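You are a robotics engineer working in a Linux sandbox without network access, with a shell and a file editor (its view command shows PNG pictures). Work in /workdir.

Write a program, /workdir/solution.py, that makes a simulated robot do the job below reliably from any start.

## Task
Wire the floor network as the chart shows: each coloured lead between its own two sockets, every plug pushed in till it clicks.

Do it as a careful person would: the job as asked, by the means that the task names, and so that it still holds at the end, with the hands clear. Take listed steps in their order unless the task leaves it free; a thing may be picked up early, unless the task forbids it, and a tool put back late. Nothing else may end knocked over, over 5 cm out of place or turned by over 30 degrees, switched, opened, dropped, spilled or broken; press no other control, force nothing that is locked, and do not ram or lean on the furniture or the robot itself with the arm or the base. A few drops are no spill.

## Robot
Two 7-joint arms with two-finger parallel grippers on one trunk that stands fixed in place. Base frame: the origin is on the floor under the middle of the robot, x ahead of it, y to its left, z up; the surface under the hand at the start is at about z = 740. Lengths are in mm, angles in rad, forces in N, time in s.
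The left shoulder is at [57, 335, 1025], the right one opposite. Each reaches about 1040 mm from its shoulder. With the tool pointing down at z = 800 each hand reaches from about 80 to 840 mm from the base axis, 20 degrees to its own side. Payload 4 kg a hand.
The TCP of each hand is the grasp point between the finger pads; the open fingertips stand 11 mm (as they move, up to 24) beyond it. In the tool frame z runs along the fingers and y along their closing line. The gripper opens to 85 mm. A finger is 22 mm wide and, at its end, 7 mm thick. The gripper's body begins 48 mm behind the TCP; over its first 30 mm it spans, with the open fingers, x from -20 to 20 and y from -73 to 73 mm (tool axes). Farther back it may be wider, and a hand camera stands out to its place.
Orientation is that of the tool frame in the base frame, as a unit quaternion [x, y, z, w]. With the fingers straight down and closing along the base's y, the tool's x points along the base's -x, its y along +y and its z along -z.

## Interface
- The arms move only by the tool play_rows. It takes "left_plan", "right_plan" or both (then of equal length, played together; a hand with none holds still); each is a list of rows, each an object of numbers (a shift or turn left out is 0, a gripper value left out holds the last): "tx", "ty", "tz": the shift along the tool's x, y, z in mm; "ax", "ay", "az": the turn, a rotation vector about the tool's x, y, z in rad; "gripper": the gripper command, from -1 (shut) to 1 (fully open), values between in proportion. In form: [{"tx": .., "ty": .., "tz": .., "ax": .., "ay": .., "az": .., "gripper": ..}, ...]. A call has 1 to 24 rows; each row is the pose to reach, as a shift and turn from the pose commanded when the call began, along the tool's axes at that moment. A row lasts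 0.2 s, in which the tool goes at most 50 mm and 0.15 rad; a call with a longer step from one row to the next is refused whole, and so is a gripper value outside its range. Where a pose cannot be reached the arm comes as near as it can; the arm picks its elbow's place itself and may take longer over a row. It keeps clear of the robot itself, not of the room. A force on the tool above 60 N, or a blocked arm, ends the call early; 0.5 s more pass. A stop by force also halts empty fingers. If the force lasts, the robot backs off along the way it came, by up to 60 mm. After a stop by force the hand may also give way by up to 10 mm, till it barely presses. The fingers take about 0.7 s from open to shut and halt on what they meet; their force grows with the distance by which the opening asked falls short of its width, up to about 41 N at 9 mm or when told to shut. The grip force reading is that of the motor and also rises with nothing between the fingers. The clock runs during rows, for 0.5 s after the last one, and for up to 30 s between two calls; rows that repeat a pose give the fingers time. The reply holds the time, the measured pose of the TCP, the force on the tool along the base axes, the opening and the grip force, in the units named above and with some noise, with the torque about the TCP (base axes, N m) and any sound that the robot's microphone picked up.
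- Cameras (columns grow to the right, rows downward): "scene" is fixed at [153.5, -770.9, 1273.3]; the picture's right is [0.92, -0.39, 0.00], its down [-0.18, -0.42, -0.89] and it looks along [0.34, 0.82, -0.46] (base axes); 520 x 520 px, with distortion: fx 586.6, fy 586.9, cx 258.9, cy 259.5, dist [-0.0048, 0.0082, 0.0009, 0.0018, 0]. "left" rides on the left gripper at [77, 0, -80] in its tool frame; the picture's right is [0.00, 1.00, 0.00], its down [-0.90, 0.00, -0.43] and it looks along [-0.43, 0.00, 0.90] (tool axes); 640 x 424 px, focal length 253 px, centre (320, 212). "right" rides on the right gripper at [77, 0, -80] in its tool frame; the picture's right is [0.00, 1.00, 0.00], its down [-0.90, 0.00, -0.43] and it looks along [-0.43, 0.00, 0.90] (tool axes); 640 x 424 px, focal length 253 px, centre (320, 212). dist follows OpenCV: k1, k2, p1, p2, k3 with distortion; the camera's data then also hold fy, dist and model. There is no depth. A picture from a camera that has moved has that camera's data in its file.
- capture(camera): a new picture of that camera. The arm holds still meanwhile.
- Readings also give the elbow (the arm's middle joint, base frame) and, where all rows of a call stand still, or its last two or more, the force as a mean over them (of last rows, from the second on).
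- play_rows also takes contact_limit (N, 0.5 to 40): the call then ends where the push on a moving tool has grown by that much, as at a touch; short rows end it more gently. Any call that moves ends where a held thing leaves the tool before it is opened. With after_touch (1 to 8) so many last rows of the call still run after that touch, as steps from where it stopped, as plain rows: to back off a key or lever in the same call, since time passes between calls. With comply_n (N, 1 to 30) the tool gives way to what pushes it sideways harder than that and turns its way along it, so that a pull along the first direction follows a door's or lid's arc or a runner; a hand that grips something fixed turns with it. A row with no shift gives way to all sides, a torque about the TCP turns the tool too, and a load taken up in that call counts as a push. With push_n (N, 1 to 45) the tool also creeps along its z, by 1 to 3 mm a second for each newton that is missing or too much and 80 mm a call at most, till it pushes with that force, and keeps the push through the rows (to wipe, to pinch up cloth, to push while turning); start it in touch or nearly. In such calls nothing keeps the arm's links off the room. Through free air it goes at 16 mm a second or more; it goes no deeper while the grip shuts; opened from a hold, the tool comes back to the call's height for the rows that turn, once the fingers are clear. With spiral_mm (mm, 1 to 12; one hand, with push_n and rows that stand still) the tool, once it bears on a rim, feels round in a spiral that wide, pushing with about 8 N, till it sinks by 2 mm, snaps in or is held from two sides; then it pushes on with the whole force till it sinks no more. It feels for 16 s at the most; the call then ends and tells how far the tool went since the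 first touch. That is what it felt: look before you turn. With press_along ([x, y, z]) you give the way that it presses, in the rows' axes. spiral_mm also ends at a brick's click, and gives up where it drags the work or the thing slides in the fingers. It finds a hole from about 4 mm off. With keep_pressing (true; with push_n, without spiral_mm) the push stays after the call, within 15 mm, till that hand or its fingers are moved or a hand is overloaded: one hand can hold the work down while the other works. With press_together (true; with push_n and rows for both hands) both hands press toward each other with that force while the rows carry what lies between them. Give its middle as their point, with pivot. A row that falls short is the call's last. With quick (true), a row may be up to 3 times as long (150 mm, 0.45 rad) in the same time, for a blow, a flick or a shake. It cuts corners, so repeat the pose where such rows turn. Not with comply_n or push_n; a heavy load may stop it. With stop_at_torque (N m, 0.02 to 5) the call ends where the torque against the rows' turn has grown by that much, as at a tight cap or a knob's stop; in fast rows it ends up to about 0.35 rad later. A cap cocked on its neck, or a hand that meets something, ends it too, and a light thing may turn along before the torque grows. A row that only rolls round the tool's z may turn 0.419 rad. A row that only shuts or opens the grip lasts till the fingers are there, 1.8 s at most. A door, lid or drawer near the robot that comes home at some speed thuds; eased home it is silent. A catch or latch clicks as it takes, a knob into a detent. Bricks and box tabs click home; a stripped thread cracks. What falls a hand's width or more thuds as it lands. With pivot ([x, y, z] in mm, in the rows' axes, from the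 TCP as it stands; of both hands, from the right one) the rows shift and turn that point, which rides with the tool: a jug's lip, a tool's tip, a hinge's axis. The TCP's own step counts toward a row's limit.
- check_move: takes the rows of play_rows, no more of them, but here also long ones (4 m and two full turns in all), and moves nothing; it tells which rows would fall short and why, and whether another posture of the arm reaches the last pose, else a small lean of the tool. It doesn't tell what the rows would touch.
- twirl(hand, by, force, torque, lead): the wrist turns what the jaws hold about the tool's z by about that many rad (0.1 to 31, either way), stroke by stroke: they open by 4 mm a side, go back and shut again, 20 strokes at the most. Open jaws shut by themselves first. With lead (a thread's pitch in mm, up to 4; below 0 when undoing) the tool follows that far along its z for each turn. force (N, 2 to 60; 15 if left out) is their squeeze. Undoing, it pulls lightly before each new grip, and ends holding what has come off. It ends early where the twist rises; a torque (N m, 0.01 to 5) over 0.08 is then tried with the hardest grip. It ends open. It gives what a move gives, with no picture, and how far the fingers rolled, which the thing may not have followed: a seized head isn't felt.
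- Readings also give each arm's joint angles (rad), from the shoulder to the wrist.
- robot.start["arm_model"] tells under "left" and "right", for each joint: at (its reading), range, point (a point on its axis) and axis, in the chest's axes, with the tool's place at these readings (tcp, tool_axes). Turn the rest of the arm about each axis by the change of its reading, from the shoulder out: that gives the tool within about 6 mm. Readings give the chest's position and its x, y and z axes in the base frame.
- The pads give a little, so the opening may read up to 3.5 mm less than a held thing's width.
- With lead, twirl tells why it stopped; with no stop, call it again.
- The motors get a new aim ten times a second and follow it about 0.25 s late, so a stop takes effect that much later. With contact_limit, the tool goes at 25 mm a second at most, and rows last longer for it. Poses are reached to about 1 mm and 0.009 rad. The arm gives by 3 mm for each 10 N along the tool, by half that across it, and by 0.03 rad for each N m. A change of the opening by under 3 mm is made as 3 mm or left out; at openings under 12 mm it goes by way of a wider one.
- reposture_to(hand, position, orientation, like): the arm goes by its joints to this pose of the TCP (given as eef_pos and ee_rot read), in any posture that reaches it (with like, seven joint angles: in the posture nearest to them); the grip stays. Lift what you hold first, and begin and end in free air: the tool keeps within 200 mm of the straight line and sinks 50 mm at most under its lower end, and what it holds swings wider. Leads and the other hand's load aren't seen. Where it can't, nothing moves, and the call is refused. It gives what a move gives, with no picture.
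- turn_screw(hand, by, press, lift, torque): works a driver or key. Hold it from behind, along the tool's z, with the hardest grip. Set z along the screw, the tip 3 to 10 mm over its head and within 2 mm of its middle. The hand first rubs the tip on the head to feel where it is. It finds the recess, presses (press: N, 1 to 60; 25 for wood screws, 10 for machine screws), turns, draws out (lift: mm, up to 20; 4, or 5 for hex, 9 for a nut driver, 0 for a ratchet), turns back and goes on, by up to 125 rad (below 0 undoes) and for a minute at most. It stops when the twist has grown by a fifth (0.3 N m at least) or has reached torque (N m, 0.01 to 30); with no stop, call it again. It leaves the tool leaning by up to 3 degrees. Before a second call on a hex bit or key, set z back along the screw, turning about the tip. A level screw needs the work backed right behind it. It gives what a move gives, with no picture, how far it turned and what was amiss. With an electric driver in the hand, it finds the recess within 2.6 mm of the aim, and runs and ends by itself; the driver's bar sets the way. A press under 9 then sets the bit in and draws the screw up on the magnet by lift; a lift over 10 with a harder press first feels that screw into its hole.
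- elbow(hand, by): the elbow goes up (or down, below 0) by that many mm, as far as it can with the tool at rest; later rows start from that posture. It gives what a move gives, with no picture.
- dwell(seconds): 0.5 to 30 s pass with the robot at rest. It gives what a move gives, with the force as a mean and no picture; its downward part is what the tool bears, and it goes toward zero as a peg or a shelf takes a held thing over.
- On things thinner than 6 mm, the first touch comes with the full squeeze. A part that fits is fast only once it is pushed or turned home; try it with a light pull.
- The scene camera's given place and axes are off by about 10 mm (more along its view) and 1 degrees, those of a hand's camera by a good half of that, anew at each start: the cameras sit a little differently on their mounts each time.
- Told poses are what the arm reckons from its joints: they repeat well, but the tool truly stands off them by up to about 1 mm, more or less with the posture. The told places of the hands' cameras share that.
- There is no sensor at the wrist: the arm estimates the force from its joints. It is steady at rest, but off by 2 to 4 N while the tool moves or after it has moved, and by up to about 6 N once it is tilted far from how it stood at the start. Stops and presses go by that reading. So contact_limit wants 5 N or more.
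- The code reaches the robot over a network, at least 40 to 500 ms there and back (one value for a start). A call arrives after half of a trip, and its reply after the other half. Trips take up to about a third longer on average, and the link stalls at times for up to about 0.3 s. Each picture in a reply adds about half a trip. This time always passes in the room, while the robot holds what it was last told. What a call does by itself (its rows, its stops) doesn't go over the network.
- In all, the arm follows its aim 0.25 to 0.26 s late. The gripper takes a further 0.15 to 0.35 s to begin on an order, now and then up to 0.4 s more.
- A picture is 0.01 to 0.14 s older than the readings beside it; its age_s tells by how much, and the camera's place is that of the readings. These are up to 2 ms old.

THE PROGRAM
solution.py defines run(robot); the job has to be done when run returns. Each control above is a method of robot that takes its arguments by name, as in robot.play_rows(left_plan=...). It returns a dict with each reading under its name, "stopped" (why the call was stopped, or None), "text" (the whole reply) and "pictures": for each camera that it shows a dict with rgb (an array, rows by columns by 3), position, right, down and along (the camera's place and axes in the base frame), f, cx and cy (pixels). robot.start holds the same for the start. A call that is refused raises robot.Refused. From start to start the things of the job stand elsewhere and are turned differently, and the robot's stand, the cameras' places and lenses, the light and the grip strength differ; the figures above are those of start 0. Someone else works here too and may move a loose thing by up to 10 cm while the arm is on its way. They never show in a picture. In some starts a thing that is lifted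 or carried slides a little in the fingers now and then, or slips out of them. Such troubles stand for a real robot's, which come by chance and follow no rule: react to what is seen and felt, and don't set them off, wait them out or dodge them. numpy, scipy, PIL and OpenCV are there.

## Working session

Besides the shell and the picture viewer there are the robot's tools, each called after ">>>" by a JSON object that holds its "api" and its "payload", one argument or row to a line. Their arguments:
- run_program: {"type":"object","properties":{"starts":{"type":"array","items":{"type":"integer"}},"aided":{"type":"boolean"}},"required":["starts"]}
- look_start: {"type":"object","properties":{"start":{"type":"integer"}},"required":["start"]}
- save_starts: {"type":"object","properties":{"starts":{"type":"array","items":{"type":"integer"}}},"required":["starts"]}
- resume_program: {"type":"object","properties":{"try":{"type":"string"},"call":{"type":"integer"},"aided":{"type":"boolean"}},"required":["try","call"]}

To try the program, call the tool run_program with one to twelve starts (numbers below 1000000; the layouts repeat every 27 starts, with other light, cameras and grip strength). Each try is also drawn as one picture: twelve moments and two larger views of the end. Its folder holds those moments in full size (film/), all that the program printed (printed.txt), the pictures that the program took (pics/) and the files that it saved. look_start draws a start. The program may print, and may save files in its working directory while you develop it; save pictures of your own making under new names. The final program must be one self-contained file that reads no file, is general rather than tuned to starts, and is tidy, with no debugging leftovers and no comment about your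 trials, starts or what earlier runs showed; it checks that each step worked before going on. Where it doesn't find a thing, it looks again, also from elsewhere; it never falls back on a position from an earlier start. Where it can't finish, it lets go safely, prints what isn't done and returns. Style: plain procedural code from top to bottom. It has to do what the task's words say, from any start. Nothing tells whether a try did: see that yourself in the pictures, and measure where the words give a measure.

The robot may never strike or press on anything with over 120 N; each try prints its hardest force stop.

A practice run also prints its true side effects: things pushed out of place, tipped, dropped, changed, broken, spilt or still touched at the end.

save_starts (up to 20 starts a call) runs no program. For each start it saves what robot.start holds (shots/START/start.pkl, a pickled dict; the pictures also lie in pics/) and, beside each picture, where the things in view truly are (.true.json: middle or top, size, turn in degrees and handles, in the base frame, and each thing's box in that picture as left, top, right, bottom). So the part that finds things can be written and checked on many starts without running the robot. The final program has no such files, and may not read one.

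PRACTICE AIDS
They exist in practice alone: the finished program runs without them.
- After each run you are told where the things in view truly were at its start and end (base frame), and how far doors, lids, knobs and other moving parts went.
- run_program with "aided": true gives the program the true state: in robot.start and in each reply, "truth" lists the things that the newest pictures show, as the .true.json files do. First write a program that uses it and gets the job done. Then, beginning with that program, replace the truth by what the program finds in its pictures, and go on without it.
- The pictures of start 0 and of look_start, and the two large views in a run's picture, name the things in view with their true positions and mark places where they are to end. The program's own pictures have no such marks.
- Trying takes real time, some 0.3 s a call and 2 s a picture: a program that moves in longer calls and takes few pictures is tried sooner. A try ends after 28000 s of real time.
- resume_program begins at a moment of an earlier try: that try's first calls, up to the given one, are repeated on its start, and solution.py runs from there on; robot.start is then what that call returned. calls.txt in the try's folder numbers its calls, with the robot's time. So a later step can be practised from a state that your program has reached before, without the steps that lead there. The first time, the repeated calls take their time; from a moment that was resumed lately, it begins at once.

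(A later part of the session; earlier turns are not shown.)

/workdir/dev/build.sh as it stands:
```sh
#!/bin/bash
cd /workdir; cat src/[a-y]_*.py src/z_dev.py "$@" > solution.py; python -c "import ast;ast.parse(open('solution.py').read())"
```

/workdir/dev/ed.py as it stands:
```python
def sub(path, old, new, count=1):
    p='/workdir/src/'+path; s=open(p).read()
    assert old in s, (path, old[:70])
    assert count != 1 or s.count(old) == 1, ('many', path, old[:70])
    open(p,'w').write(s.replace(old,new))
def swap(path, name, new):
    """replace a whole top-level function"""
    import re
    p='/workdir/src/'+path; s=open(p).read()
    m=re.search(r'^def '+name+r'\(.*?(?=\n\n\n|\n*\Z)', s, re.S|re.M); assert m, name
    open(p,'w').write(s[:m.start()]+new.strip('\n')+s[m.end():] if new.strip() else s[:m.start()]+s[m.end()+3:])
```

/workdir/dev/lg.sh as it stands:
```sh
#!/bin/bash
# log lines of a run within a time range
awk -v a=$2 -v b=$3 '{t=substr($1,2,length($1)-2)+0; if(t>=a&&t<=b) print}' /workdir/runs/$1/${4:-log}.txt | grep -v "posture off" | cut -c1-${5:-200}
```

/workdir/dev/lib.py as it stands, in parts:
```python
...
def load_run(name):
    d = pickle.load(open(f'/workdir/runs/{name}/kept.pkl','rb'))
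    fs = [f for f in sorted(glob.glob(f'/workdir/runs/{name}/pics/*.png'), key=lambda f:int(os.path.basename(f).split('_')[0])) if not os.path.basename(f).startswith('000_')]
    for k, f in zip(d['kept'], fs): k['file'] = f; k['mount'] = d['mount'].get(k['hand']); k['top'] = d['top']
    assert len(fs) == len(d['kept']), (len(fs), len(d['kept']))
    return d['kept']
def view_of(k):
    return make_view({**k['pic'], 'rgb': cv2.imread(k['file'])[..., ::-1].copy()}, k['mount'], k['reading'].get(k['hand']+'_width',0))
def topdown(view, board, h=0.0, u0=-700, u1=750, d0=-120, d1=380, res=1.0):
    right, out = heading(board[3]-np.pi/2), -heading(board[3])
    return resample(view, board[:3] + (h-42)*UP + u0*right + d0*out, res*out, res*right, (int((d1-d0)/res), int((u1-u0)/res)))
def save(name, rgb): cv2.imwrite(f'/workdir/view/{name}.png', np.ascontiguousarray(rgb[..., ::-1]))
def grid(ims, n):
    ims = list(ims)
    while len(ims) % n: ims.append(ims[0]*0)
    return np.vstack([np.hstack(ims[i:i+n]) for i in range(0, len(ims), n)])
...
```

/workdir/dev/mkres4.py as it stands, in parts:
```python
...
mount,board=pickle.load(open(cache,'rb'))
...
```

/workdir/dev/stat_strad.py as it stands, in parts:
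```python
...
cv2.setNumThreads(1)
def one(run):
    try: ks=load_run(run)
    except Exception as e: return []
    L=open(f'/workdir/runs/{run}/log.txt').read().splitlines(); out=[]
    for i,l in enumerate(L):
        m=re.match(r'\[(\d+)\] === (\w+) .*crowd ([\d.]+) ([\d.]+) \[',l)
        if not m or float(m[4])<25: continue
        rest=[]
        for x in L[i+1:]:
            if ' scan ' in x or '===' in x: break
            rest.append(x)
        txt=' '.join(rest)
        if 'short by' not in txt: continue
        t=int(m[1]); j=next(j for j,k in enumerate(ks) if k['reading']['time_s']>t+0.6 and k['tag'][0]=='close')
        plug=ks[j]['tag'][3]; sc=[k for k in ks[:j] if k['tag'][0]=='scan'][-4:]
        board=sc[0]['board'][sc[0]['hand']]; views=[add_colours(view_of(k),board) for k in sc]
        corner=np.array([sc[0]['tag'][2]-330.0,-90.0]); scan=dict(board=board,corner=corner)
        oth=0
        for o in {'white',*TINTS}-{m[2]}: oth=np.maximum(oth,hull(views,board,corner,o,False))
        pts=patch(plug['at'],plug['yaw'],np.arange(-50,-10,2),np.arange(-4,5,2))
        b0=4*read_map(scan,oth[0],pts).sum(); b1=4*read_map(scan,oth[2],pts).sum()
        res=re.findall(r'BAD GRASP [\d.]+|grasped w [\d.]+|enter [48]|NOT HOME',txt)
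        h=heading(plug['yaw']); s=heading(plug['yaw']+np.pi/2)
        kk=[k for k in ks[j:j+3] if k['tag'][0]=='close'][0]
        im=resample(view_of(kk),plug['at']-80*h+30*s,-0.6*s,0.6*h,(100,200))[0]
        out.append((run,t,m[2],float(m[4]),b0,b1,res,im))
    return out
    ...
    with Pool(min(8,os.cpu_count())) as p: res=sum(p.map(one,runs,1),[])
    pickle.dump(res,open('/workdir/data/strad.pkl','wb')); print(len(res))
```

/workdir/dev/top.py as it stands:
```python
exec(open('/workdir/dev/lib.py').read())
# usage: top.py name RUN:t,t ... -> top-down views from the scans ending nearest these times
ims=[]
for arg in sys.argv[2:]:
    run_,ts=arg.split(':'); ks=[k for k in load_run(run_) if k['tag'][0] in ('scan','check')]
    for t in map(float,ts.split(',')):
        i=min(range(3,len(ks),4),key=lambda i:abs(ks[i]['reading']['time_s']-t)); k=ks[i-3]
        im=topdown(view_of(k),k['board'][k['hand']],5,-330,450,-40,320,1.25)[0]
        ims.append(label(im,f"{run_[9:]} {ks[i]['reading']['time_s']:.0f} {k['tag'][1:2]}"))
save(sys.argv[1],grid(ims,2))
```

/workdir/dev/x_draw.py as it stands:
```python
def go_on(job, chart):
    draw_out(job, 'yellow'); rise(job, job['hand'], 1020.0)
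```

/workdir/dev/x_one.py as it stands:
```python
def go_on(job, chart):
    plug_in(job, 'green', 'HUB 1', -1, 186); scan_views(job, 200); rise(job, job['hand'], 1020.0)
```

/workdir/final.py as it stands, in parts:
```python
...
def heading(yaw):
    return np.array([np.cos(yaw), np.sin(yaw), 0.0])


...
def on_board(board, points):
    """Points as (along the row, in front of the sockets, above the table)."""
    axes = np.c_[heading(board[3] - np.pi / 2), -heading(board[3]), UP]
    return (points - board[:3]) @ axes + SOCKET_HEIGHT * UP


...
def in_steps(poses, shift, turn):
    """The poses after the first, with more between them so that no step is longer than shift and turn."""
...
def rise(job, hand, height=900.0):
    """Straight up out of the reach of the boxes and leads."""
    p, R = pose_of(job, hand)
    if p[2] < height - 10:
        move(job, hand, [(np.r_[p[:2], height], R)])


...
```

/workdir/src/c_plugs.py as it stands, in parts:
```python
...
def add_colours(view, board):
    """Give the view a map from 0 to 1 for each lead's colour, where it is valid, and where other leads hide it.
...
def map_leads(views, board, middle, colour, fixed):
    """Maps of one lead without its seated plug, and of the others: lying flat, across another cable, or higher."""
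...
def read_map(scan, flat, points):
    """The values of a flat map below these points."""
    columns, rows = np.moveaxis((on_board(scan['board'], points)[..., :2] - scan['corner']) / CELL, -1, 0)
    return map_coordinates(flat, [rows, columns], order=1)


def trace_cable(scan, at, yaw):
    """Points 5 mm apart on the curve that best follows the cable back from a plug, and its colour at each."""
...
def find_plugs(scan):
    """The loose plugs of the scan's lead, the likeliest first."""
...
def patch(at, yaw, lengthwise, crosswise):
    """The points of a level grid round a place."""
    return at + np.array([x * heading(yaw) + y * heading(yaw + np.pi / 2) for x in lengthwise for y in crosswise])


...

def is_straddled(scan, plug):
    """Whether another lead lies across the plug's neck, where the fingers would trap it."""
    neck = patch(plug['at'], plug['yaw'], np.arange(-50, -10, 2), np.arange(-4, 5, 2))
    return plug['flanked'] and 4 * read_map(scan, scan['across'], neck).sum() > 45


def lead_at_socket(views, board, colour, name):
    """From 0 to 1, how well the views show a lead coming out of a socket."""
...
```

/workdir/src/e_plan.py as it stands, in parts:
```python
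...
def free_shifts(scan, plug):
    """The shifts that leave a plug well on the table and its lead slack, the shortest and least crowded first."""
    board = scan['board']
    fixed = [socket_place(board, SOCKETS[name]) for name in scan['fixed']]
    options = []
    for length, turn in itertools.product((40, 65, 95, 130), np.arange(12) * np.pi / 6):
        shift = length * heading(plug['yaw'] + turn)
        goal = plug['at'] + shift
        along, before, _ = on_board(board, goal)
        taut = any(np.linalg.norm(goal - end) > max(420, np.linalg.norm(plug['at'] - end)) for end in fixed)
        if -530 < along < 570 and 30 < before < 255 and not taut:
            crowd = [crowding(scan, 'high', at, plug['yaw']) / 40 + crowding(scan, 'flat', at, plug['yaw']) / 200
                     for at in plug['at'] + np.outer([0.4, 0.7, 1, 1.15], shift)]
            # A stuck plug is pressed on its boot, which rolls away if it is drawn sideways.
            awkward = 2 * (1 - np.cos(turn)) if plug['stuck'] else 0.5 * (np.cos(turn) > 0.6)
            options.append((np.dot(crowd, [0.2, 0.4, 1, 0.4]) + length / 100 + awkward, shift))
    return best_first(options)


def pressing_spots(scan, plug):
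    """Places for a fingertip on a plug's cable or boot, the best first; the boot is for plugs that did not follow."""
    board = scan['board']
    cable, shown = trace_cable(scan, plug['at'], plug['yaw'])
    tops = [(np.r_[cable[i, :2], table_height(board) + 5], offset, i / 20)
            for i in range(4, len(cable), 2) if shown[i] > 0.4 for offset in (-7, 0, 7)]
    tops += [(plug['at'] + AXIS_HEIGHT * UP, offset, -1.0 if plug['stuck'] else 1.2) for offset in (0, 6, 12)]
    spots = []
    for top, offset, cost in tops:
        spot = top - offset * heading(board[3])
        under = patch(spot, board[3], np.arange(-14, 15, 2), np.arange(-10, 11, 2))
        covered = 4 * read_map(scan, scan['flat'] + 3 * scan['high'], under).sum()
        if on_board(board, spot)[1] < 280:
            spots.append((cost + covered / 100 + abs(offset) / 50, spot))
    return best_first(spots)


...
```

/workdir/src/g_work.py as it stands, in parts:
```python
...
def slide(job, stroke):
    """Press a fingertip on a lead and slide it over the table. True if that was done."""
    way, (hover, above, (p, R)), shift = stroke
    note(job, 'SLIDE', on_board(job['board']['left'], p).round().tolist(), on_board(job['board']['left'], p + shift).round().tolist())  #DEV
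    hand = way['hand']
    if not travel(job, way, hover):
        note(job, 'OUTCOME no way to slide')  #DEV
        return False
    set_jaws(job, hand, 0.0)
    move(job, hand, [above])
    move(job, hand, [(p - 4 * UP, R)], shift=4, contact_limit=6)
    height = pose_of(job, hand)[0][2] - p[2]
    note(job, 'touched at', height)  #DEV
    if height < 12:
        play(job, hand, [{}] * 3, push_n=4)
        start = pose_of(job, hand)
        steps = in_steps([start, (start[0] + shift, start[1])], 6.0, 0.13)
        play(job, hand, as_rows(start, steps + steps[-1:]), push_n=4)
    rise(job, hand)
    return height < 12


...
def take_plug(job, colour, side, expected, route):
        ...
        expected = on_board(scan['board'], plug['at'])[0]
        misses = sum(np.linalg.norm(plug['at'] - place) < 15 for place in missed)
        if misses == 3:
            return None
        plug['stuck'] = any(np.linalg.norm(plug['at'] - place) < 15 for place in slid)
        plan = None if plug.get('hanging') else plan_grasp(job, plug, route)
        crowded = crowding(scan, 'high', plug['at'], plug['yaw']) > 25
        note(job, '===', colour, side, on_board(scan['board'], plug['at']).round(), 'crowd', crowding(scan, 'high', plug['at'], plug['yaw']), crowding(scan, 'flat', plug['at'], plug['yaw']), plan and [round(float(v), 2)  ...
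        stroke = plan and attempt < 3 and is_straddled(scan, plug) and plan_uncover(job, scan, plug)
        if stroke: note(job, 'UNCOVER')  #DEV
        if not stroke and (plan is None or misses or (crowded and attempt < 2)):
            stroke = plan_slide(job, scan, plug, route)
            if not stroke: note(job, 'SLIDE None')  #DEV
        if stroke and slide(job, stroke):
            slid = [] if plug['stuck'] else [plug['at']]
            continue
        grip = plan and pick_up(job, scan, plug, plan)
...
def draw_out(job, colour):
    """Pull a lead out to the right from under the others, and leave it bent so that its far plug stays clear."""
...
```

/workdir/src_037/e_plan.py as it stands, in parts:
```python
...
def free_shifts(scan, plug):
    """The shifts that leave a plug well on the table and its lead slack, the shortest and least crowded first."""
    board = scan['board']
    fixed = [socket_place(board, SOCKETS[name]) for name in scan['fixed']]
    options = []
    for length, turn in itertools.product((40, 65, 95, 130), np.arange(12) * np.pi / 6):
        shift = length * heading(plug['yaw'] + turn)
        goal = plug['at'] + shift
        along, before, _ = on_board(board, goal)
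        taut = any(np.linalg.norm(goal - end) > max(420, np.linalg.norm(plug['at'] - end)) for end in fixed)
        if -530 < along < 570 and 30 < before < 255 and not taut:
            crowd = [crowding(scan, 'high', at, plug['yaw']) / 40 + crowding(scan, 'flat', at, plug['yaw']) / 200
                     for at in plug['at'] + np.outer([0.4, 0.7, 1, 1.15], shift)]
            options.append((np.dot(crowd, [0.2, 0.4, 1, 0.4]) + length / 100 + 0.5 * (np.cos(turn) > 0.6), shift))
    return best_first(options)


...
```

View /workdir/view/a.png

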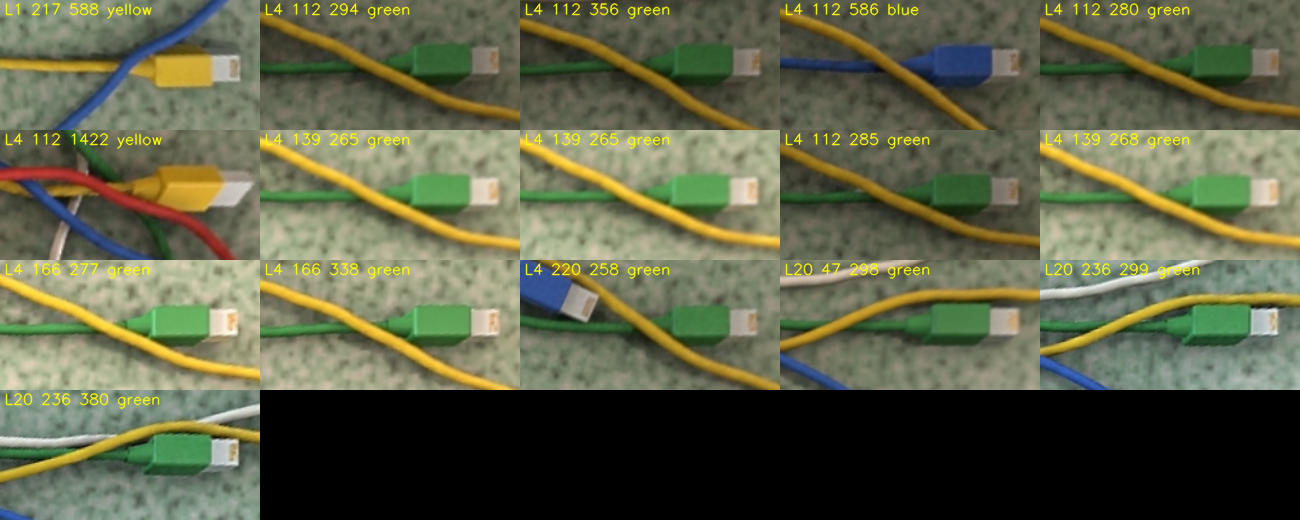

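```bash
cd /workdir && sed -e "s/b0=4\*read_map(scan,oth\[0\],pts).sum();/b0=4*read_map(scan,oth[0],patch(plug['at'],plug['yaw'],np.arange(10,32,2),np.r_[-18:-7:2,8:19:2])).sum();/" -e 's/np.arange(-50,-10,2)/np.arange(-60,-10,2)/' -e 's#data/strad.pkl#data/strad2.pkl#' -e 's/22<=int/18<=int/' dev/stat_strad.py > dev/stat_strad2.py && sed -i 's/^def one(run):/def one(run):\n    try: return one_(run)\n    except Exception as e: return []\ndef one_(run):/' dev/stat_strad2.py && timeout 560 python dev/stat_strad2.py && python - <<'E'
import pickle
res=pickle.load(open('/workdir/data/strad2.pkl','rb'))
for r in sorted(res,key=lambda r:-r[4]):
    if r[5]>25: print(int(r[0].split('start')[1])%27,r[0],r[1],r[2],'flank',round(r[3]),'nose',round(r[4]),'neck',round(r[5]),r[6])
E
```

```text
110
16 019_start16 465 green flank 77 nose 87 neck 60 ['grasped w 14.3']
20 022_start47 298 green flank 98 nose 76 neck 99 ['grasped w 14.7', 'enter 4']
20 037_start236 380 green flank 74 nose 73 neck 159 ['grasped w 15.1', 'enter 4', 'NOT HOME', 'NOT HOME']
4 025_start112 280 green flank 112 nose 70 neck 137 ['grasped w 15.2', 'enter 4']
20 037_start236 299 green flank 89 nose 67 neck 122 ['BAD GRASP 15.7']
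11 022_start38 376 red flank 177 nose 66 neck 39 ['grasped w 14.5']
24 030_start159 756 red flank 94 nose 63 neck 43 ['grasped w 14.3']
24 031_start186 123 white flank 25 nose 59 neck 41 ['grasped w 14.5', 'enter 4']
4 031_start166 277 green flank 129 nose 53 neck 130 ['BAD GRASP 15.6']
4 031_start112 285 green flank 98 nose 50 neck 137 ['grasped w 14.8']
4 031_start139 268 green flank 125 nose 49 neck 130 ['grasped w 14.8', 'enter 4', 'enter 8']
4 021_start31 287 green flank 95 nose 43 neck 122 ['grasped w 14.4']
4 024_start112 294 green flank 97 nose 34 neck 128 ['BAD GRASP 16.0']
4 030_start139 265 green flank 106 nose 28 neck 123 ['grasped w 14.4']
4 025_start139 265 green flank 115 nose 24 neck 128 ['grasped w 14.8']
4 024_start112 1192 yellow flank 44 nose 19 neck 58 ['grasped w 14.4', 'enter 4']
4 031_start166 338 green flank 131 nose 18 neck 133 ['grasped w 14.8', 'NOT HOME']
15 037_start231 294 white flank 192 nose 13 neck 26 ['grasped w 14.8']
4 024_start112 356 green flank 100 nose 10 neck 140 ['grasped w 14.8', 'enter 4']
9 022_start36 449 red flank 109 nose 10 neck 26 ['grasped w 14.4']
4 037_start220 258 green flank 81 nose 8 neck 115 ['grasped w 14.4', 'enter 4']
9 034_start225 439 red flank 61 nose 4 neck 30 ['grasped w 14.4']
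4 024_start112 586 blue flank 84 nose 3 neck 64 ['grasped w 14.4', 'enter 4']
1 034_start217 588 yellow flank 47 nose 2 neck 53 ['grasped w 14.3', 'enter 4']
4 025_start112 1422 yellow flank 54 nose 0 neck 88 ['grasped w 14.4', 'enter 4', 'enter 8', 'NOT HOME']
4 025_start112 1595 yellow flank 27 nose 0 neck 30 ['grasped w 13.7']
4 026_start112 814 yellow flank 115 nose 0 neck 30 ['grasped w 14.8', 'enter 4', 'enter 8', 'NOT HOME']
```

```bash
cd /workdir && sed -i 's/np.arange(-60,-10,2)/np.arange(-70,-40,2)/' dev/stat_strad2.py && timeout 560 python dev/stat_strad2.py && python - <<'E'
import pickle
res=pickle.load(open('/workdir/data/strad2.pkl','rb'))
for r in sorted(res,key=lambda r:-r[5]):
    if r[5]>15 and r[4]>20: print(int(r[0].split('start')[1])%27,r[0],r[1],r[2],'flank',round(r[3]),'nose',round(r[4]),'neck',round(r[5]),r[6])
E
```

```text
110
20 022_start47 298 green flank 98 nose 76 neck 101 ['grasped w 14.7', 'enter 4']
20 037_start236 380 green flank 74 nose 73 neck 74 ['grasped w 15.1', 'enter 4', 'NOT HOME', 'NOT HOME']
4 031_start166 373 green flank 82 nose 60 neck 64 ['grasped w 14.5']
11 022_start38 376 red flank 177 nose 66 neck 62 ['grasped w 14.5']
20 037_start236 299 green flank 89 nose 67 neck 58 ['BAD GRASP 15.7']
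4 025_start112 280 green flank 112 nose 70 neck 51 ['grasped w 15.2', 'enter 4']
24 030_start159 756 red flank 94 nose 63 neck 46 ['grasped w 14.3']
4 031_start112 285 green flank 98 nose 50 neck 46 ['grasped w 14.8']
24 031_start186 123 white flank 25 nose 59 neck 41 ['grasped w 14.5', 'enter 4']
4 031_start139 268 green flank 125 nose 49 neck 40 ['grasped w 14.8', 'enter 4', 'enter 8']
4 031_start166 277 green flank 129 nose 53 neck 39 ['BAD GRASP 15.6']
4 024_start112 294 green flank 97 nose 34 neck 30 ['BAD GRASP 16.0']
4 030_start139 265 green flank 106 nose 28 neck 26 ['grasped w 14.4']
4 025_start139 265 green flank 115 nose 24 neck 24 ['grasped w 14.8']
```

```bash
cd /workdir && python - <<'E'
exec(open('dev/ed.py').read())
swap('c_plugs.py','is_straddled','''
def is_straddled(scan, plug):
    """Whether another lead crosses the plug's cable and runs on close beside its nose, where a finger would trap it."""
    cable = patch(plug['at'], plug['yaw'], np.arange(-70, -40, 2), np.arange(-4, 5, 2))
    flanks = patch(plug['at'], plug['yaw'], np.arange(10, 32, 2), np.r_[-18:-7:2, 8:19:2])
    return min(4 * read_map(scan, scan['across'], cable).sum(), 4 * read_map(scan, scan['flat'], flanks).sum()) > 48
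''')
sub('g_work.py',"stroke = plan and attempt < 3 and is_straddled","stroke = plan and attempt < 2 and is_straddled")
E
python dev/mkres4.py 039_start317 right 4 dev/x_one.py
```

```text
(no output)
```

>>> {"api": "resume_program", "payload": {
  "try": "039_start317",
  "call": 190
}}

```text
start 317: the program ran to its end; ended at 428 s after 113 calls; force stops 0; side effects: none; picture: runs/044_start317/film.png
truly, at the start (base frame, mm): red lead middle [372.0, 129.0, 743.0]; red plug middle [380.0, 396.0, 747.0], turned -2.0 degrees; red plug middle [363.0, -139.0, 747.0], turned 178.0 degrees; green lead middle [523.0, -142.0, 743.0]; green plug middle [592.0, 115.0, 747.0], turned -10.0 degrees; green plug middle [465.0, -401.0, 747.0], turned 176.0 degrees; yellow lead middle [516.0, -142.0, 744.0]; yellow plug middle [483.0, 123.0, 747.0], turned 7.0 degrees; yellow plug middle [551.0, -407.0, 747.0], turned -172.0 degrees; blue lead middle [539.0, 124.0, 744.0]; blue plug middle [587.0, 387.0, 747.0], turned -6.0 degrees; blue plug middle [453.0, -126.0, 747.0], turned 150.0 degrees; white lead middle [556.0, -28.0, 745.0]; white plug middle [548.0, 230.0, 747.0], turned -16.0 degrees; white plug middle [585.0, -289.0, 747.0], turned 174.0 degrees; wiring chart middle [835.0, 215.0, 862.0], turned -92.0 degrees
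truly, at the end (base frame, mm): red lead middle [456.0, 144.0, 751.0]; red plug middle [630.0, 310.0, 782.0], turned -91.0 degrees; red plug middle [369.0, -103.0, 747.0], turned 168.0 degrees; green lead middle [522.0, 143.0, 764.0]; green plug middle [628.0, 278.0, 782.0], turned -92.0 degrees; green plug middle [622.0, 97.0, 781.0], turned -92.0 degrees; yellow lead middle [529.0, -134.0, 744.0]; yellow plug middle [450.0, 120.0, 747.0], turned 20.0 degrees; yellow plug middle [563.0, -398.0, 747.0], turned 178.0 degrees; blue lead middle [499.0, 53.0, 753.0]; blue plug middle [626.0, 214.0, 782.0], turned -92.0 degrees; blue plug middle [492.0, -204.0, 747.0], turned -179.0 degrees; white lead middle [531.0, 12.0, 752.0]; white plug middle [625.0, 182.0, 782.0], turned -92.0 degrees; white plug middle [602.0, -228.0, 747.0], turned -154.0 degrees; separator leaflet middle [828.0, -226.0, 873.0], turned 88.0 degrees
['ROOM 202', 'ROOM 203', 'ROOM 205', 'ROOM 206', 'HUB 1']
```

```bash
cd /workdir && dev/lg.sh 044_start317 0 9999 log 130 | sed 's/ err None//'; python dev/mkres4.py 039_start317 right 8 dev/x_draw.py
```

```text
[289] scan green [253.0, 107.0, 7.0] -87 fit 0.9 0.9
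[289] === green -1 [254.0, 109.0, 7.0] crowd 0.0 57.53 ['right', 0.5, False, 0.46, 0.15]
[301] close green [253.0, 107.0, 7.0] -87 fit 0.91 [0.94, 0.91, 1.7, 0.01, -0.02]
[304] short by 0.34 flanked True gold 0.14
[306] BAD GRASP 15.6
[323] scan green [255.0, 109.0, 7.0] -88 fit 0.88 0.88
[323] === green -1 [255.0, 110.0, 7.0] crowd 0.0 63.31 ['right', 0.5, False, 0.46, 0.15]
[323] UNCOVER
[323] SLIDE [307.0, 87.0, 29.0] [294.0, 39.0, 29.0]
[333] touched at 0.44
[347] scan green [250.0, 95.0, 7.0] -85 fit 0.85 0.85
[347] === green -1 [250.0, 96.0, 7.0] crowd 0.0 0.57 ['right', 0.5, False, 0.47, 0.25]
[347] SLIDE [250.0, 95.0, 37.0] [247.0, 55.0, 37.0]
[357] touched at 1.23
[370] scan green [248.0, 78.0, 7.0] -77 fit 0.87 0.87
[370] === green -1 [249.0, 79.0, 7.0] crowd 0.0 117.61 ['right', 0.5, False, 0.39, 0.15]
[382] close green [249.0, 78.0, 7.0] -77 fit 0.87 [0.92, 0.87, 2.2, 0.04, -0.04]
[386] short by 0.87 flanked True gold 0.22
[388] grasped w 14.4 tip tilt None
[393] standoff w 14.4 tip tilt None
[397] enter 0 [-1.2, -0.0, -0.4] F [-12.0, -3.0, 2.0] w 14.4
[404] enter 4 [0.7, -6.2, -3.1] F [-2.0, 0.0, -1.0] w 14.4
[407] press 26 [0. 0.] [0.5, -8.5, -2.9] F [-26.0, -10.0, 8.0] w 14.4
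[410] HEARD snap
[410] press 42 [0. 0.] [0.6, -12.9, -3.1] F [-40.0, -6.0, 11.0] w 14.8
[412] eased [0.4, -12.9, -2.1] F [-4.0, -1.0, 5.0] w 14.4
```

>>> {"api": "resume_program", "payload": {
  "try": "039_start317",
  "call": 444
}}

```text
start 317: the program ran to its end; ended at 1058 s after 213 calls; force stops 0; side effects: none; picture: runs/045_start317/film.png
truly, at the start (base frame, mm): red lead middle [372.0, 129.0, 743.0]; red plug middle [380.0, 396.0, 747.0], turned -2.0 degrees; red plug middle [363.0, -139.0, 747.0], turned 178.0 degrees; green lead middle [523.0, -142.0, 743.0]; green plug middle [592.0, 115.0, 747.0], turned -10.0 degrees; green plug middle [465.0, -401.0, 747.0], turned 176.0 degrees; yellow lead middle [516.0, -142.0, 744.0]; yellow plug middle [483.0, 123.0, 747.0], turned 7.0 degrees; yellow plug middle [551.0, -407.0, 747.0], turned -172.0 degrees; blue lead middle [539.0, 124.0, 744.0]; blue plug middle [587.0, 387.0, 747.0], turned -6.0 degrees; blue plug middle [453.0, -126.0, 747.0], turned 150.0 degrees; white lead middle [556.0, -28.0, 745.0]; white plug middle [548.0, 230.0, 747.0], turned -16.0 degrees; white plug middle [585.0, -289.0, 747.0], turned 174.0 degrees; wiring chart middle [835.0, 215.0, 862.0], turned -92.0 degrees
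truly, at the end (base frame, mm): red lead middle [500.0, 179.0, 765.0]; red plug middle [629.0, 310.0, 782.0], turned -91.0 degrees; red plug middle [620.0, 33.0, 782.0], turned -92.0 degrees; green lead middle [500.0, 170.0, 764.0]; green plug middle [628.0, 278.0, 782.0], turned -93.0 degrees; green plug middle [622.0, 97.0, 782.0], turned -92.0 degrees; yellow lead middle [526.0, 68.0, 749.0]; yellow plug middle [303.0, 154.0, 727.0], turned 17.0 degrees; yellow plug middle [618.0, -137.0, 747.0], turned 149.0 degrees; blue lead middle [489.0, 116.0, 764.0]; blue plug middle [626.0, 214.0, 782.0], turned -92.0 degrees; blue plug middle [618.0, 1.0, 782.0], turned -93.0 degrees; white lead middle [499.0, 94.0, 758.0]; white plug middle [625.0, 182.0, 782.0], turned -92.0 degrees; white plug middle [621.0, 65.0, 782.0], turned -92.0 degrees; separator leaflet middle [828.0, -226.0, 873.0], turned 88.0 degrees
['ROOM 202', 'HUB 3', 'ROOM 203', 'HUB 1', 'ROOM 205', 'HUB 4', 'ROOM 206', 'HUB 2']
```

```bash
cd /workdir && dev/lg.sh 045_start317 0 9999 log 110 | sed 's/ err None//' | grep -v "scan "; python dev/top.py a 045_start317:820,850,950,1040
```

```text
[651] === yellow -1 [173.0, 9.0, 15.0] crowd 0.0 26.58 None
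[651] SLIDE [173.0, 17.0, 45.0] [156.0, 110.0, 45.0]
[670] touched at -3.73
[686] === yellow -1 [172.0, 9.0, 13.0] crowd 0.0 0.0 None
[686] SLIDE [172.0, 17.0, 44.0] [210.0, 104.0, 44.0]
[705] touched at -4.28
[720] === yellow -1 [176.0, 8.0, 13.0] crowd 0.0 0.0 None
[720] SLIDE [176.0, 16.0, 43.0] [164.0, 111.0, 43.0]
[741] touched at -3.78
[756] === yellow -1 [177.0, 8.0, 12.0] crowd 0.0 0.0 None
[756] SLIDE [177.0, 16.0, 43.0] [214.0, 103.0, 43.0]
[776] touched at -3.4
[792] === yellow -1 [182.0, 8.0, 13.0] crowd 0.0 0.0 None
[792] SLIDE [182.0, 16.0, 43.0] [172.0, 111.0, 43.0]
[811] touched at -3.45
[827] === yellow -1 [182.0, 9.0, 12.0] crowd 0.0 0.0 None
[827] SLIDE [182.0, 17.0, 43.0] [221.0, 104.0, 43.0]
[847] touched at -3.55
[863] === yellow -1 [184.0, 9.0, 13.0] crowd 0.0 0.0 None
[863] SLIDE [183.0, 17.0, 44.0] [173.0, 112.0, 44.0]
[885] touched at -4.18
[901] === yellow -1 [184.0, 9.0, 12.0] crowd 0.0 0.0 None
[901] SLIDE [184.0, 17.0, 43.0] [223.0, 104.0, 43.0]
[921] touched at -3.28
[937] === yellow -1 [189.0, 9.0, 13.0] crowd 0.0 0.0 None
[937] SLIDE [188.0, 18.0, 44.0] [180.0, 112.0, 44.0]
[958] touched at -3.83
[1020] === yellow -1 [185.0, 9.0, 12.0] crowd 7.46 0.0 None
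[1020] SLIDE [185.0, 18.0, 42.0] [276.0, 111.0, 42.0]
[1048] touched at -2.5
```

View /workdir/view/a.png

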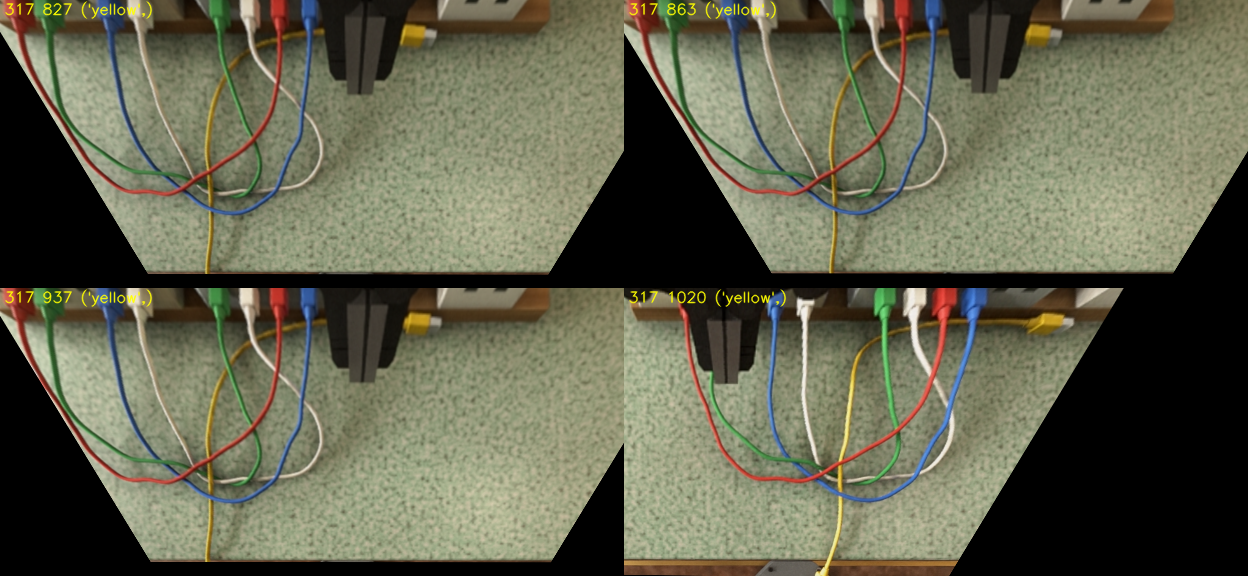

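```bash
cd /workdir && python - <<'E'
exec(open('dev/ed.py').read())
sub('e_plan.py',"itertools.product((40, 65, 95, 130), np.arange(12) * np.pi / 6)","itertools.product((40, 65, 95, 130, 200), np.arange(12) * np.pi / 6)")
sub('e_plan.py',"awkward = 2 * (1 - np.cos(turn))","awkward = 4 * (1 - np.cos(turn))")
sub('g_work.py',"steps = in_steps([start, (start[0] + shift, start[1])], 6.0, 0.13)","steps = in_steps([start, (start[0] + shift, start[1])], max(6.0, np.linalg.norm(shift) / 22), 0.13)")
E
cat > dev/x_draw2.py <<'E'
_slide = slide
_n = [0]
class Done(Exception): pass
def slide(job, stroke):
    _n[0] += 1
    if _n[0] > 4: raise Done()
    return _slide(job, stroke)
def go_on(job, chart):
    try: draw_out(job, 'yellow')
    except Done: pass
    rise(job, job['hand'], 1020.0)
E
python dev/mkres4.py 039_start317 right 8 dev/x_draw2.py
```

```text
(no output)
```

>>> {"api": "resume_program", "payload": {
  "try": "039_start317",
  "call": 444
}}

```text
start 317: the program ran to its end; ended at 862 s after 113 calls; force stops 0; side effects: none; picture: runs/046_start317/film.png
truly, at the start (base frame, mm): red lead middle [372.0, 129.0, 743.0]; red plug middle [380.0, 396.0, 747.0], turned -2.0 degrees; red plug middle [363.0, -139.0, 747.0], turned 178.0 degrees; green lead middle [523.0, -142.0, 743.0]; green plug middle [592.0, 115.0, 747.0], turned -10.0 degrees; green plug middle [465.0, -401.0, 747.0], turned 176.0 degrees; yellow lead middle [516.0, -142.0, 744.0]; yellow plug middle [483.0, 123.0, 747.0], turned 7.0 degrees; yellow plug middle [551.0, -407.0, 747.0], turned -172.0 degrees; blue lead middle [539.0, 124.0, 744.0]; blue plug middle [587.0, 387.0, 747.0], turned -6.0 degrees; blue plug middle [453.0, -126.0, 747.0], turned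 150.0 degrees; white lead middle [556.0, -28.0, 745.0]; white plug middle [548.0, 230.0, 747.0], turned -16.0 degrees; white plug middle [585.0, -289.0, 747.0], turned 174.0 degrees; wiring chart middle [835.0, 215.0, 862.0], turned -92.0 degrees
truly, at the end (base frame, mm): red lead middle [500.0, 175.0, 762.0]; red plug middle [629.0, 310.0, 782.0], turned -91.0 degrees; red plug middle [620.0, 33.0, 782.0], turned -92.0 degrees; green lead middle [505.0, 152.0, 762.0]; green plug middle [628.0, 277.0, 782.0], turned -91.0 degrees; green plug middle [622.0, 97.0, 782.0], turned -91.0 degrees; yellow lead middle [472.0, -307.0, 748.0]; yellow plug middle [485.0, -48.0, 747.0], turned -79.0 degrees; yellow plug middle [577.0, -527.0, 747.0], turned 178.0 degrees; blue lead middle [491.0, 119.0, 760.0]; blue plug middle [626.0, 214.0, 782.0], turned -92.0 degrees; blue plug middle [618.0, 1.0, 782.0], turned -92.0 degrees; white lead middle [501.0, 82.0, 758.0]; white plug middle [625.0, 182.0, 782.0], turned -92.0 degrees; white plug middle [621.0, 65.0, 782.0], turned -91.0 degrees; separator leaflet middle [828.0, -226.0, 873.0], turned 88.0 degrees
['ROOM 202', 'HUB 3', 'ROOM 203', 'HUB 1', 'ROOM 205', 'HUB 4', 'ROOM 206', 'HUB 2']
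```

```bash
cd /workdir && dev/lg.sh 046_start317 0 9999 log 110 | sed 's/ err None//'
```

```text
[651] scan yellow [175.0, 9.0, 18.0] -101 fit 0.71 0.71
[651] === yellow -1 [175.0, 10.0, 17.0] crowd 0.0 29.97 None
[651] SLIDE [175.0, 18.0, 47.0] [156.0, 111.0, 47.0]
[669] touched at -3.51
[684] scan yellow [172.0, 8.0, 14.0] -96 fit 0.73 0.73
[684] === yellow -1 [173.0, 9.0, 14.0] crowd 0.0 0.0 None
[684] SLIDE [172.0, 17.0, 44.0] [334.0, 135.0, 44.0]
[704] touched at -4.2
[721] scan yellow [184.0, 9.0, 14.0] -96 fit 0.69 0.69
[740] scan yellow [188.0, 11.0, 17.0] -96 fit 0.69 0.69
[762] scan yellow [181.0, 9.0, 13.0] -103 fit 0.74 0.74
[762] === yellow -1 [181.0, 9.0, 13.0] crowd 6.05 0.0 None
[762] SLIDE [122.0, 21.0, 28.0] [100.0, 113.0, 28.0]
[786] touched at -0.67
[809] scan yellow [171.0, 93.0, 7.0] -127 fit 0.81 0.81
[809] === yellow -1 [171.0, 94.0, 7.0] crowd 0.0 0.01 ['right', 0.9, False, 0.43, 0.15]
[823] close yellow [172.0, 94.0, 7.0] -126 fit 0.89 [0.92, 0.89, 1.3, 0.0, -0.04]
[827] short by 0.71 flanked False gold -0.01
[829] grasped w 13.6 tip tilt None
```

```bash
cd /workdir && cat > dev/t_spots.py <<'E'
exec(open('/workdir/dev/lib.py').read())
ks=[k for k in load_run('046_start317') if k['tag'][0]=='scan']
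ims=[]
for n in (0,1,4):
    sc=ks[4*n:4*n+4]; board=sc[0]['board'][sc[0]['hand']]; views=[add_colours(view_of(k),board) for k in sc]
    scan=map_leads(views,board,sc[0]['tag'][2],'yellow',[])
    plug=find_plugs(scan)[0]
    c,s=trace_cable(scan,plug['at'],plug['yaw'])
    print(on_board(board,plug['at']).round(),plug['tilt'],plug['roll']); print(np.c_[on_board(board,c)[:,:2].round(),s][::2].T)
    for v in views[:4]: ims.append(topdown(v,board,6,20,260,-30,70,0.75)[0])
save('a',grid(ims,4))
E
python dev/t_spots.py
```

```text
[175.  10.  17.] 0.1377338594188046 0.0029652584373188245
[[156.   146.   136.   126.   116.   106.    96.    86.    76.    66.    56.    46.    36.    26.    17.  ]
 [  6.     4.     2.     1.    -0.    -1.    -1.    -1.    -2.    -2.    -3.    -4.    -5.    -7.    -8.  ]
 [  0.99   0.97   0.99   1.     1.     1.     1.     1.     0.98   0.97   0.92   0.     0.     0.     0.  ]]
[173.   9.  14.] -0.03381947533768306 -0.09581751623184824
[[153.   143.   133.   123.   113.   103.    93.    83.    73.    63.    53.    43.    34.    24.    14.  ]
 [  7.     6.     5.     4.     3.     2.     1.    -0.    -1.    -2.    -4.    -4.    -2.    -0.     3.  ]
 [  1.     1.     1.     0.91   1.     1.     1.     1.     1.     1.     0.78   0.16   0.78   0.65   0.76]]
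[181.   9.  13.] 0.19113243321724088 -0.031923667911751843
[[161.   151.   141.   132.   122.   113.   103.    93.    83.    74.    64.    54.    44.    36.    28.  ]
 [  5.     4.     4.     7.    10.    13.    14.    13.    10.     7.     5.     5.     8.    14.    20.  ]
 [  0.98   0.84   0.96   0.93   0.84   0.74   0.55   0.65   0.24   0.3    0.82   0.62   0.69   0.61   0.12]]
```

View /workdir/view/a.png

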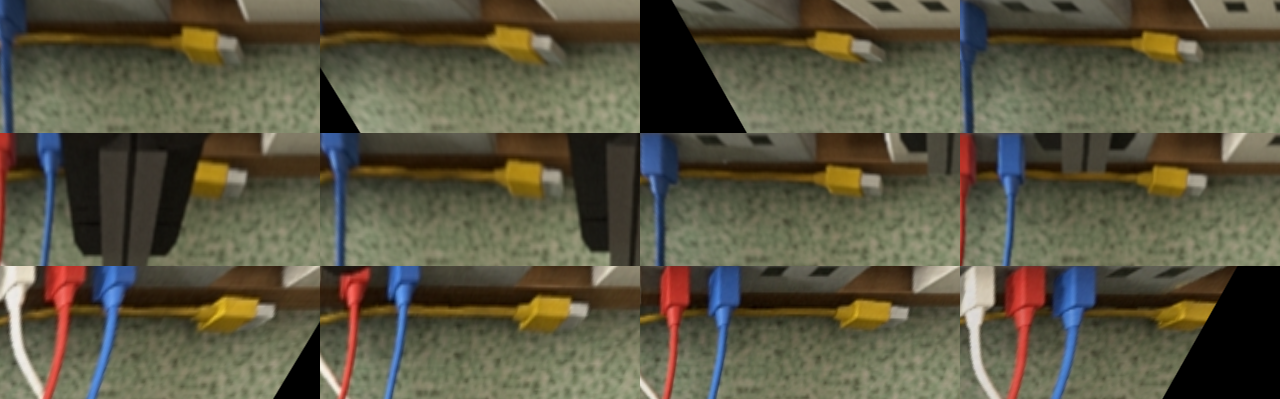

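```bash
cd /workdir && python - <<'E'
exec(open('dev/ed.py').read())
sub('e_plan.py',"itertools.product((40, 65, 95, 130, 200), np.arange(12) * np.pi / 6)","itertools.product((40, 65, 95, 130), np.arange(12) * np.pi / 6)")
sub('e_plan.py',"""            # A stuck plug is pressed on its boot, which rolls away if it is drawn sideways.
            awkward = 4 * (1 - np.cos(turn)) if plug['stuck'] else 0.5 * (np.cos(turn) > 0.6)
            options.append((np.dot(crowd, [0.2, 0.4, 1, 0.4]) + length / 100 + awkward, shift))
""","""            options.append((np.dot(crowd, [0.2, 0.4, 1, 0.4]) + length / 100 + 0.5 * (np.cos(turn) > 0.6), shift))
""")
sub('g_work.py',"max(6.0, np.linalg.norm(shift) / 22)","6.0")
sub('e_plan.py',"""        spot = top - offset * heading(board[3])
""","""        offset = max(offset, 17 - on_board(board, top)[1])  # the fingertip has to pass the plank
        spot = top - offset * heading(board[3])
""")
E
sed -i 's/_n\[0\] > 4/_n[0] > 5/' dev/x_draw2.py; python dev/mkres4.py 039_start317 right 8 dev/x_draw2.py
```

```text
(no output)
```

>>> {"api": "resume_program", "payload": {
  "try": "039_start317",
  "call": 444
}}

```text
start 317: the program ran to its end; ended at 855 s after 116 calls; force stops 0; side effects: none; picture: runs/047_start317/film.png
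truly, at the start (base frame, mm): red lead middle [372.0, 129.0, 743.0]; red plug middle [380.0, 396.0, 747.0], turned -2.0 degrees; red plug middle [363.0, -139.0, 747.0], turned 178.0 degrees; green lead middle [523.0, -142.0, 743.0]; green plug middle [592.0, 115.0, 747.0], turned -10.0 degrees; green plug middle [465.0, -401.0, 747.0], turned 176.0 degrees; yellow lead middle [516.0, -142.0, 744.0]; yellow plug middle [483.0, 123.0, 747.0], turned 7.0 degrees; yellow plug middle [551.0, -407.0, 747.0], turned -172.0 degrees; blue lead middle [539.0, 124.0, 744.0]; blue plug middle [587.0, 387.0, 747.0], turned -6.0 degrees; blue plug middle [453.0, -126.0, 747.0], turned 150.0 degrees; white lead middle [556.0, -28.0, 745.0]; white plug middle [548.0, 230.0, 747.0], turned -16.0 degrees; white plug middle [585.0, -289.0, 747.0], turned 174.0 degrees; wiring chart middle [835.0, 215.0, 862.0], turned -92.0 degrees
truly, at the end (base frame, mm): red lead middle [500.0, 179.0, 765.0]; red plug middle [629.0, 310.0, 782.0], turned -91.0 degrees; red plug middle [620.0, 33.0, 782.0], turned -92.0 degrees; green lead middle [500.0, 170.0, 764.0]; green plug middle [628.0, 278.0, 782.0], turned -93.0 degrees; green plug middle [622.0, 97.0, 782.0], turned -92.0 degrees; yellow lead middle [529.0, 82.0, 749.0]; yellow plug middle [303.0, 155.0, 727.0], turned 23.0 degrees; yellow plug middle [619.0, -111.0, 747.0], turned 146.0 degrees; blue lead middle [489.0, 116.0, 764.0]; blue plug middle [626.0, 214.0, 782.0], turned -92.0 degrees; blue plug middle [618.0, 1.0, 782.0], turned -93.0 degrees; white lead middle [499.0, 94.0, 758.0]; white plug middle [625.0, 182.0, 782.0], turned -92.0 degrees; white plug middle [621.0, 65.0, 782.0], turned -92.0 degrees; separator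 leaflet middle [828.0, -226.0, 873.0], turned 88.0 degrees
['ROOM 202', 'HUB 3', 'ROOM 203', 'HUB 1', 'ROOM 205', 'HUB 4', 'ROOM 206', 'HUB 2']
```

```bash
cd /workdir && dev/lg.sh 047_start317 0 9999 log 110 | sed 's/ err None//'; awk '{print}' runs/039_start317/calls.txt | grep -n "" | awk -F: 'NR%1==0' | grep -E " 2(2[3-9]|3[01])[0-9]" | cut -c1-90 | head -60
```

```text
[651] scan yellow [175.0, 9.0, 17.0] -101 fit 0.71 0.71
[651] === yellow -1 [175.0, 10.0, 17.0] crowd 0.0 29.34 None
[651] SLIDE [135.0, 19.0, 29.0] [118.0, 112.0, 29.0]
[668] touched at -2.49
[683] scan yellow [172.0, 7.0, 13.0] -96 fit 0.75 0.75
[683] === yellow -1 [172.0, 8.0, 12.0] crowd 0.0 0.0 None
[683] SLIDE [172.0, 19.0, 43.0] [161.0, 114.0, 43.0]
[702] touched at -4.13
[718] scan yellow [172.0, 8.0, 15.0] -98 fit 0.73 0.73
[718] === yellow -1 [172.0, 10.0, 14.0] crowd 0.0 0.0 None
[718] SLIDE [132.0, 19.0, 29.0] [120.0, 113.0, 29.0]
[737] touched at -2.39
[752] scan yellow [172.0, 8.0, 15.0] -97 fit 0.73 0.73
[752] === yellow -1 [172.0, 10.0, 14.0] crowd 0.0 0.0 None
[752] SLIDE [172.0, 19.0, 44.0] [160.0, 113.0, 44.0]
[771] touched at -3.71
[787] scan yellow [172.0, 8.0, 13.0] -97 fit 0.7 0.7
[808] scan yellow [175.0, 9.0, 17.0] -100 fit 0.7 0.7
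[808] === yellow -1 [175.0, 11.0, 16.0] crowd 0.0 25.47 None
[808] SLIDE [135.0, 19.0, 29.0] [118.0, 112.0, 29.0]
[827] touched at -2.39
[842] scan yellow [173.0, 7.0, 13.0] -97 fit 0.73 0.73
[842] === yellow -1 [173.0, 9.0, 13.0] crowd 0.0 0.0 None
1268:1268 2230.0 s capture
1269:1269 2231.5 s play_rows
1270:1270 2231.6 s capture
1271:1271 2233.4 s play_rows
1272:1272 2233.5 s capture
1273:1273 2236.0 s check_move
1274:1274 2238.4 s play_rows
1275:1275 2239.6 s play_rows
1276:1276 2239.7 s capture
1277:1277 2241.5 s play_rows
1278:1278 2241.6 s capture
1279:1279 2243.1 s play_rows
1280:1280 2243.4 s capture
1281:1281 2245.3 s play_rows
1282:1282 2245.4 s capture
1283:1283 2254.9 s play_rows
1284:1284 2256.6 s play_rows
1285:1285 2256.7 s check_move
1286:1286 2259.1 s play_rows
1287:1287 2260.7 s play_rows
1288:1288 2260.8 s capture
1289:1289 2262.6 s play_rows
1290:1290 2262.6 s capture
1291:1291 2264.0 s play_rows
1292:1292 2264.1 s capture
1293:1293 2266.0 s play_rows
1294:1294 2266.1 s capture
1295:1295 2279.5 s check_move
1296:1296 2281.6 s play_rows
1297:1297 2282.8 s play_rows
1298:1298 2282.9 s capture
1299:1299 2284.7 s play_rows
1300:1300 2284.8 s capture
1301:1301 2286.4 s play_rows
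1302:1302 2286.4 s capture
1303:1303 2288.4 s play_rows
1304:1304 2288.5 s capture
1305:1305 2299.8 s check_move
1306:1306 2302.4 s play_rows
1307:1307 2303.4 s play_rows
1308:1308 2304.5 s play_rows
1309:1309 2304.6 s capture
1310:1310 2306.4 s play_rows
1311:1311 2306.5 s capture
1312:1312 2307.9 s play_rows
1313:1313 2308.0 s capture
1314:1314 2309.9 s play_rows
1315:1315 2310.0 s capture
1316:1316 2313.5 s play_rows
1317:1317 2313.6 s check_move
1318:1318 2315.9 s play_rows
1319:1319 2317.1 s play_rows
1320:1320 2317.2 s capture
1321:1321 2319.0 s play_rows
1322:1322 2319.1 s capture
```

```bash
cd /workdir && python - <<'E'
exec(open('dev/ed.py').read())
sub('e_plan.py',"""        offset = max(offset, 17 - on_board(board, top)[1])  # the fingertip has to pass the plank
""","")
E
sed -n 1240,1268p runs/039_start317/calls.txt | tr '\n' '|'; ls runs/039_start317/pics | sort -n | tail -62 | grep png | tr '\n' ' '; python dev/mkres4.py 039_start317 right 9
```

```text
1240 2167.1 s play_rows|1241 2178.8 s reposture_to|1242 2180.8 s play_rows|1243 2182.4 s play_rows|1244 2185.0 s play_rows|1245 2186.6 s play_rows|1246 2188.2 s play_rows|1247 2188.3 s capture|1248 2191.9 s play_rows|1249 2192.9 s play_rows|1250 2194.4 s play_rows|1251 2196.0 s play_rows|1252 2197.2 s play_rows|1253 2198.9 s play_rows|1254 2209.2 s reposture_to|1255 2212.2 s play_rows|1256 2213.5 s play_rows|1257 2215.7 s play_rows|1258 2217.9 s play_rows|1259 2220.1 s play_rows|1260 2221.7 s play_rows|1261 2222.8 s play_rows|1262 2224.1 s play_rows|1263 2224.2 s check_move|1264 2226.3 s play_rows|1265 2227.9 s play_rows|1266 2228.1 s capture|1267 2229.9 s play_rows|1268 2230.0 s capture|1415_left.png 1417_left.png 1419_left.png 1423_left.png 1425_left.png 1427_left.png 1429_left.png 1434_left.png 1436_left.png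 1438_left.png 1440_left.png 1445_right.png 1447_right.png 1449_right.png 1451_right.png 1455_right.png 1457_right.png 1459_right.png 1461_right.png 1467_left.png 1469_left.png 1471_left.png 1473_left.png 1477_left.png 1479_left.png 1481_left.png 1483_left.png 1488_left.png 1490_left.png 1492_left.png 1494_left.png 
```

```bash
cd /workdir && ls runs/039_start317/pics | grep -E "^12[0-9][0-9]_.*png" | tr '\n' ' '
```

```text
1202_right.png 1204_right.png 1206_right.png 1208_right.png 1214_right.png 1216_right.png 1218_right.png 1220_right.png 1225_left.png 1227_left.png 1229_left.png 1231_left.png 1235_left.png 1237_left.png 1239_left.png 1241_left.png 1256_right.png 1258_right.png 1260_right.png 1262_right.png 1266_right.png 1268_right.png 1270_right.png 1272_right.png 1278_left.png 1280_left.png 1282_left.png 1284_left.png 1288_left.png 1290_left.png 1292_left.png 1294_left.png 1299_right.png 
```

>>> {"api": "resume_program", "payload": {
  "try": "039_start317",
  "call": 1262
}}

```text
start 317: the program ran to its end; ended at 2425 s after 112 calls; force stops 0; side effects: none; picture: runs/048_start317/film.png
truly, at the start (base frame, mm): red lead middle [372.0, 129.0, 743.0]; red plug middle [380.0, 396.0, 747.0], turned -2.0 degrees; red plug middle [363.0, -139.0, 747.0], turned 178.0 degrees; green lead middle [523.0, -142.0, 743.0]; green plug middle [592.0, 115.0, 747.0], turned -10.0 degrees; green plug middle [465.0, -401.0, 747.0], turned 176.0 degrees; yellow lead middle [516.0, -142.0, 744.0]; yellow plug middle [483.0, 123.0, 747.0], turned 7.0 degrees; yellow plug middle [551.0, -407.0, 747.0], turned -172.0 degrees; blue lead middle [539.0, 124.0, 744.0]; blue plug middle [587.0, 387.0, 747.0], turned -6.0 degrees; blue plug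 middle [453.0, -126.0, 747.0], turned 150.0 degrees; white lead middle [556.0, -28.0, 745.0]; white plug middle [548.0, 230.0, 747.0], turned -16.0 degrees; white plug middle [585.0, -289.0, 747.0], turned 174.0 degrees; wiring chart middle [835.0, 215.0, 862.0], turned -92.0 degrees
truly, at the end (base frame, mm): red lead middle [500.0, 178.0, 762.0]; red plug middle [629.0, 310.0, 782.0], turned -92.0 degrees; red plug middle [620.0, 33.0, 782.0], turned -92.0 degrees; green lead middle [504.0, 154.0, 763.0]; green plug middle [628.0, 278.0, 782.0], turned -93.0 degrees; green plug middle [622.0, 97.0, 782.0], turned -91.0 degrees; yellow lead middle [505.0, -47.0, 764.0]; yellow plug middle [612.0, -172.0, 782.0], turned -92.0 degrees; yellow plug middle [611.0, -62.0, 781.0], turned -93.0 degrees; blue lead middle [491.0, 98.0, 763.0]; blue plug middle [626.0, 214.0, 782.0], turned -92.0 degrees; blue plug middle [618.0, 1.0, 782.0], turned -92.0 degrees; white lead middle [498.0, 88.0, 758.0]; white plug middle [625.0, 182.0, 782.0], turned -92.0 degrees; white plug middle [621.0, 65.0, 782.0], turned -91.0 degrees; wiring chart middle [835.0, 215.0, 862.0], turned -92.0 degrees
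['ROOM 202', 'HUB 3', 'ROOM 203', 'HUB 1', 'ROOM 205', 'HUB 4', 'ROOM 206', 'HUB 2', 'HUB UP', 'MODEM LAN']
```

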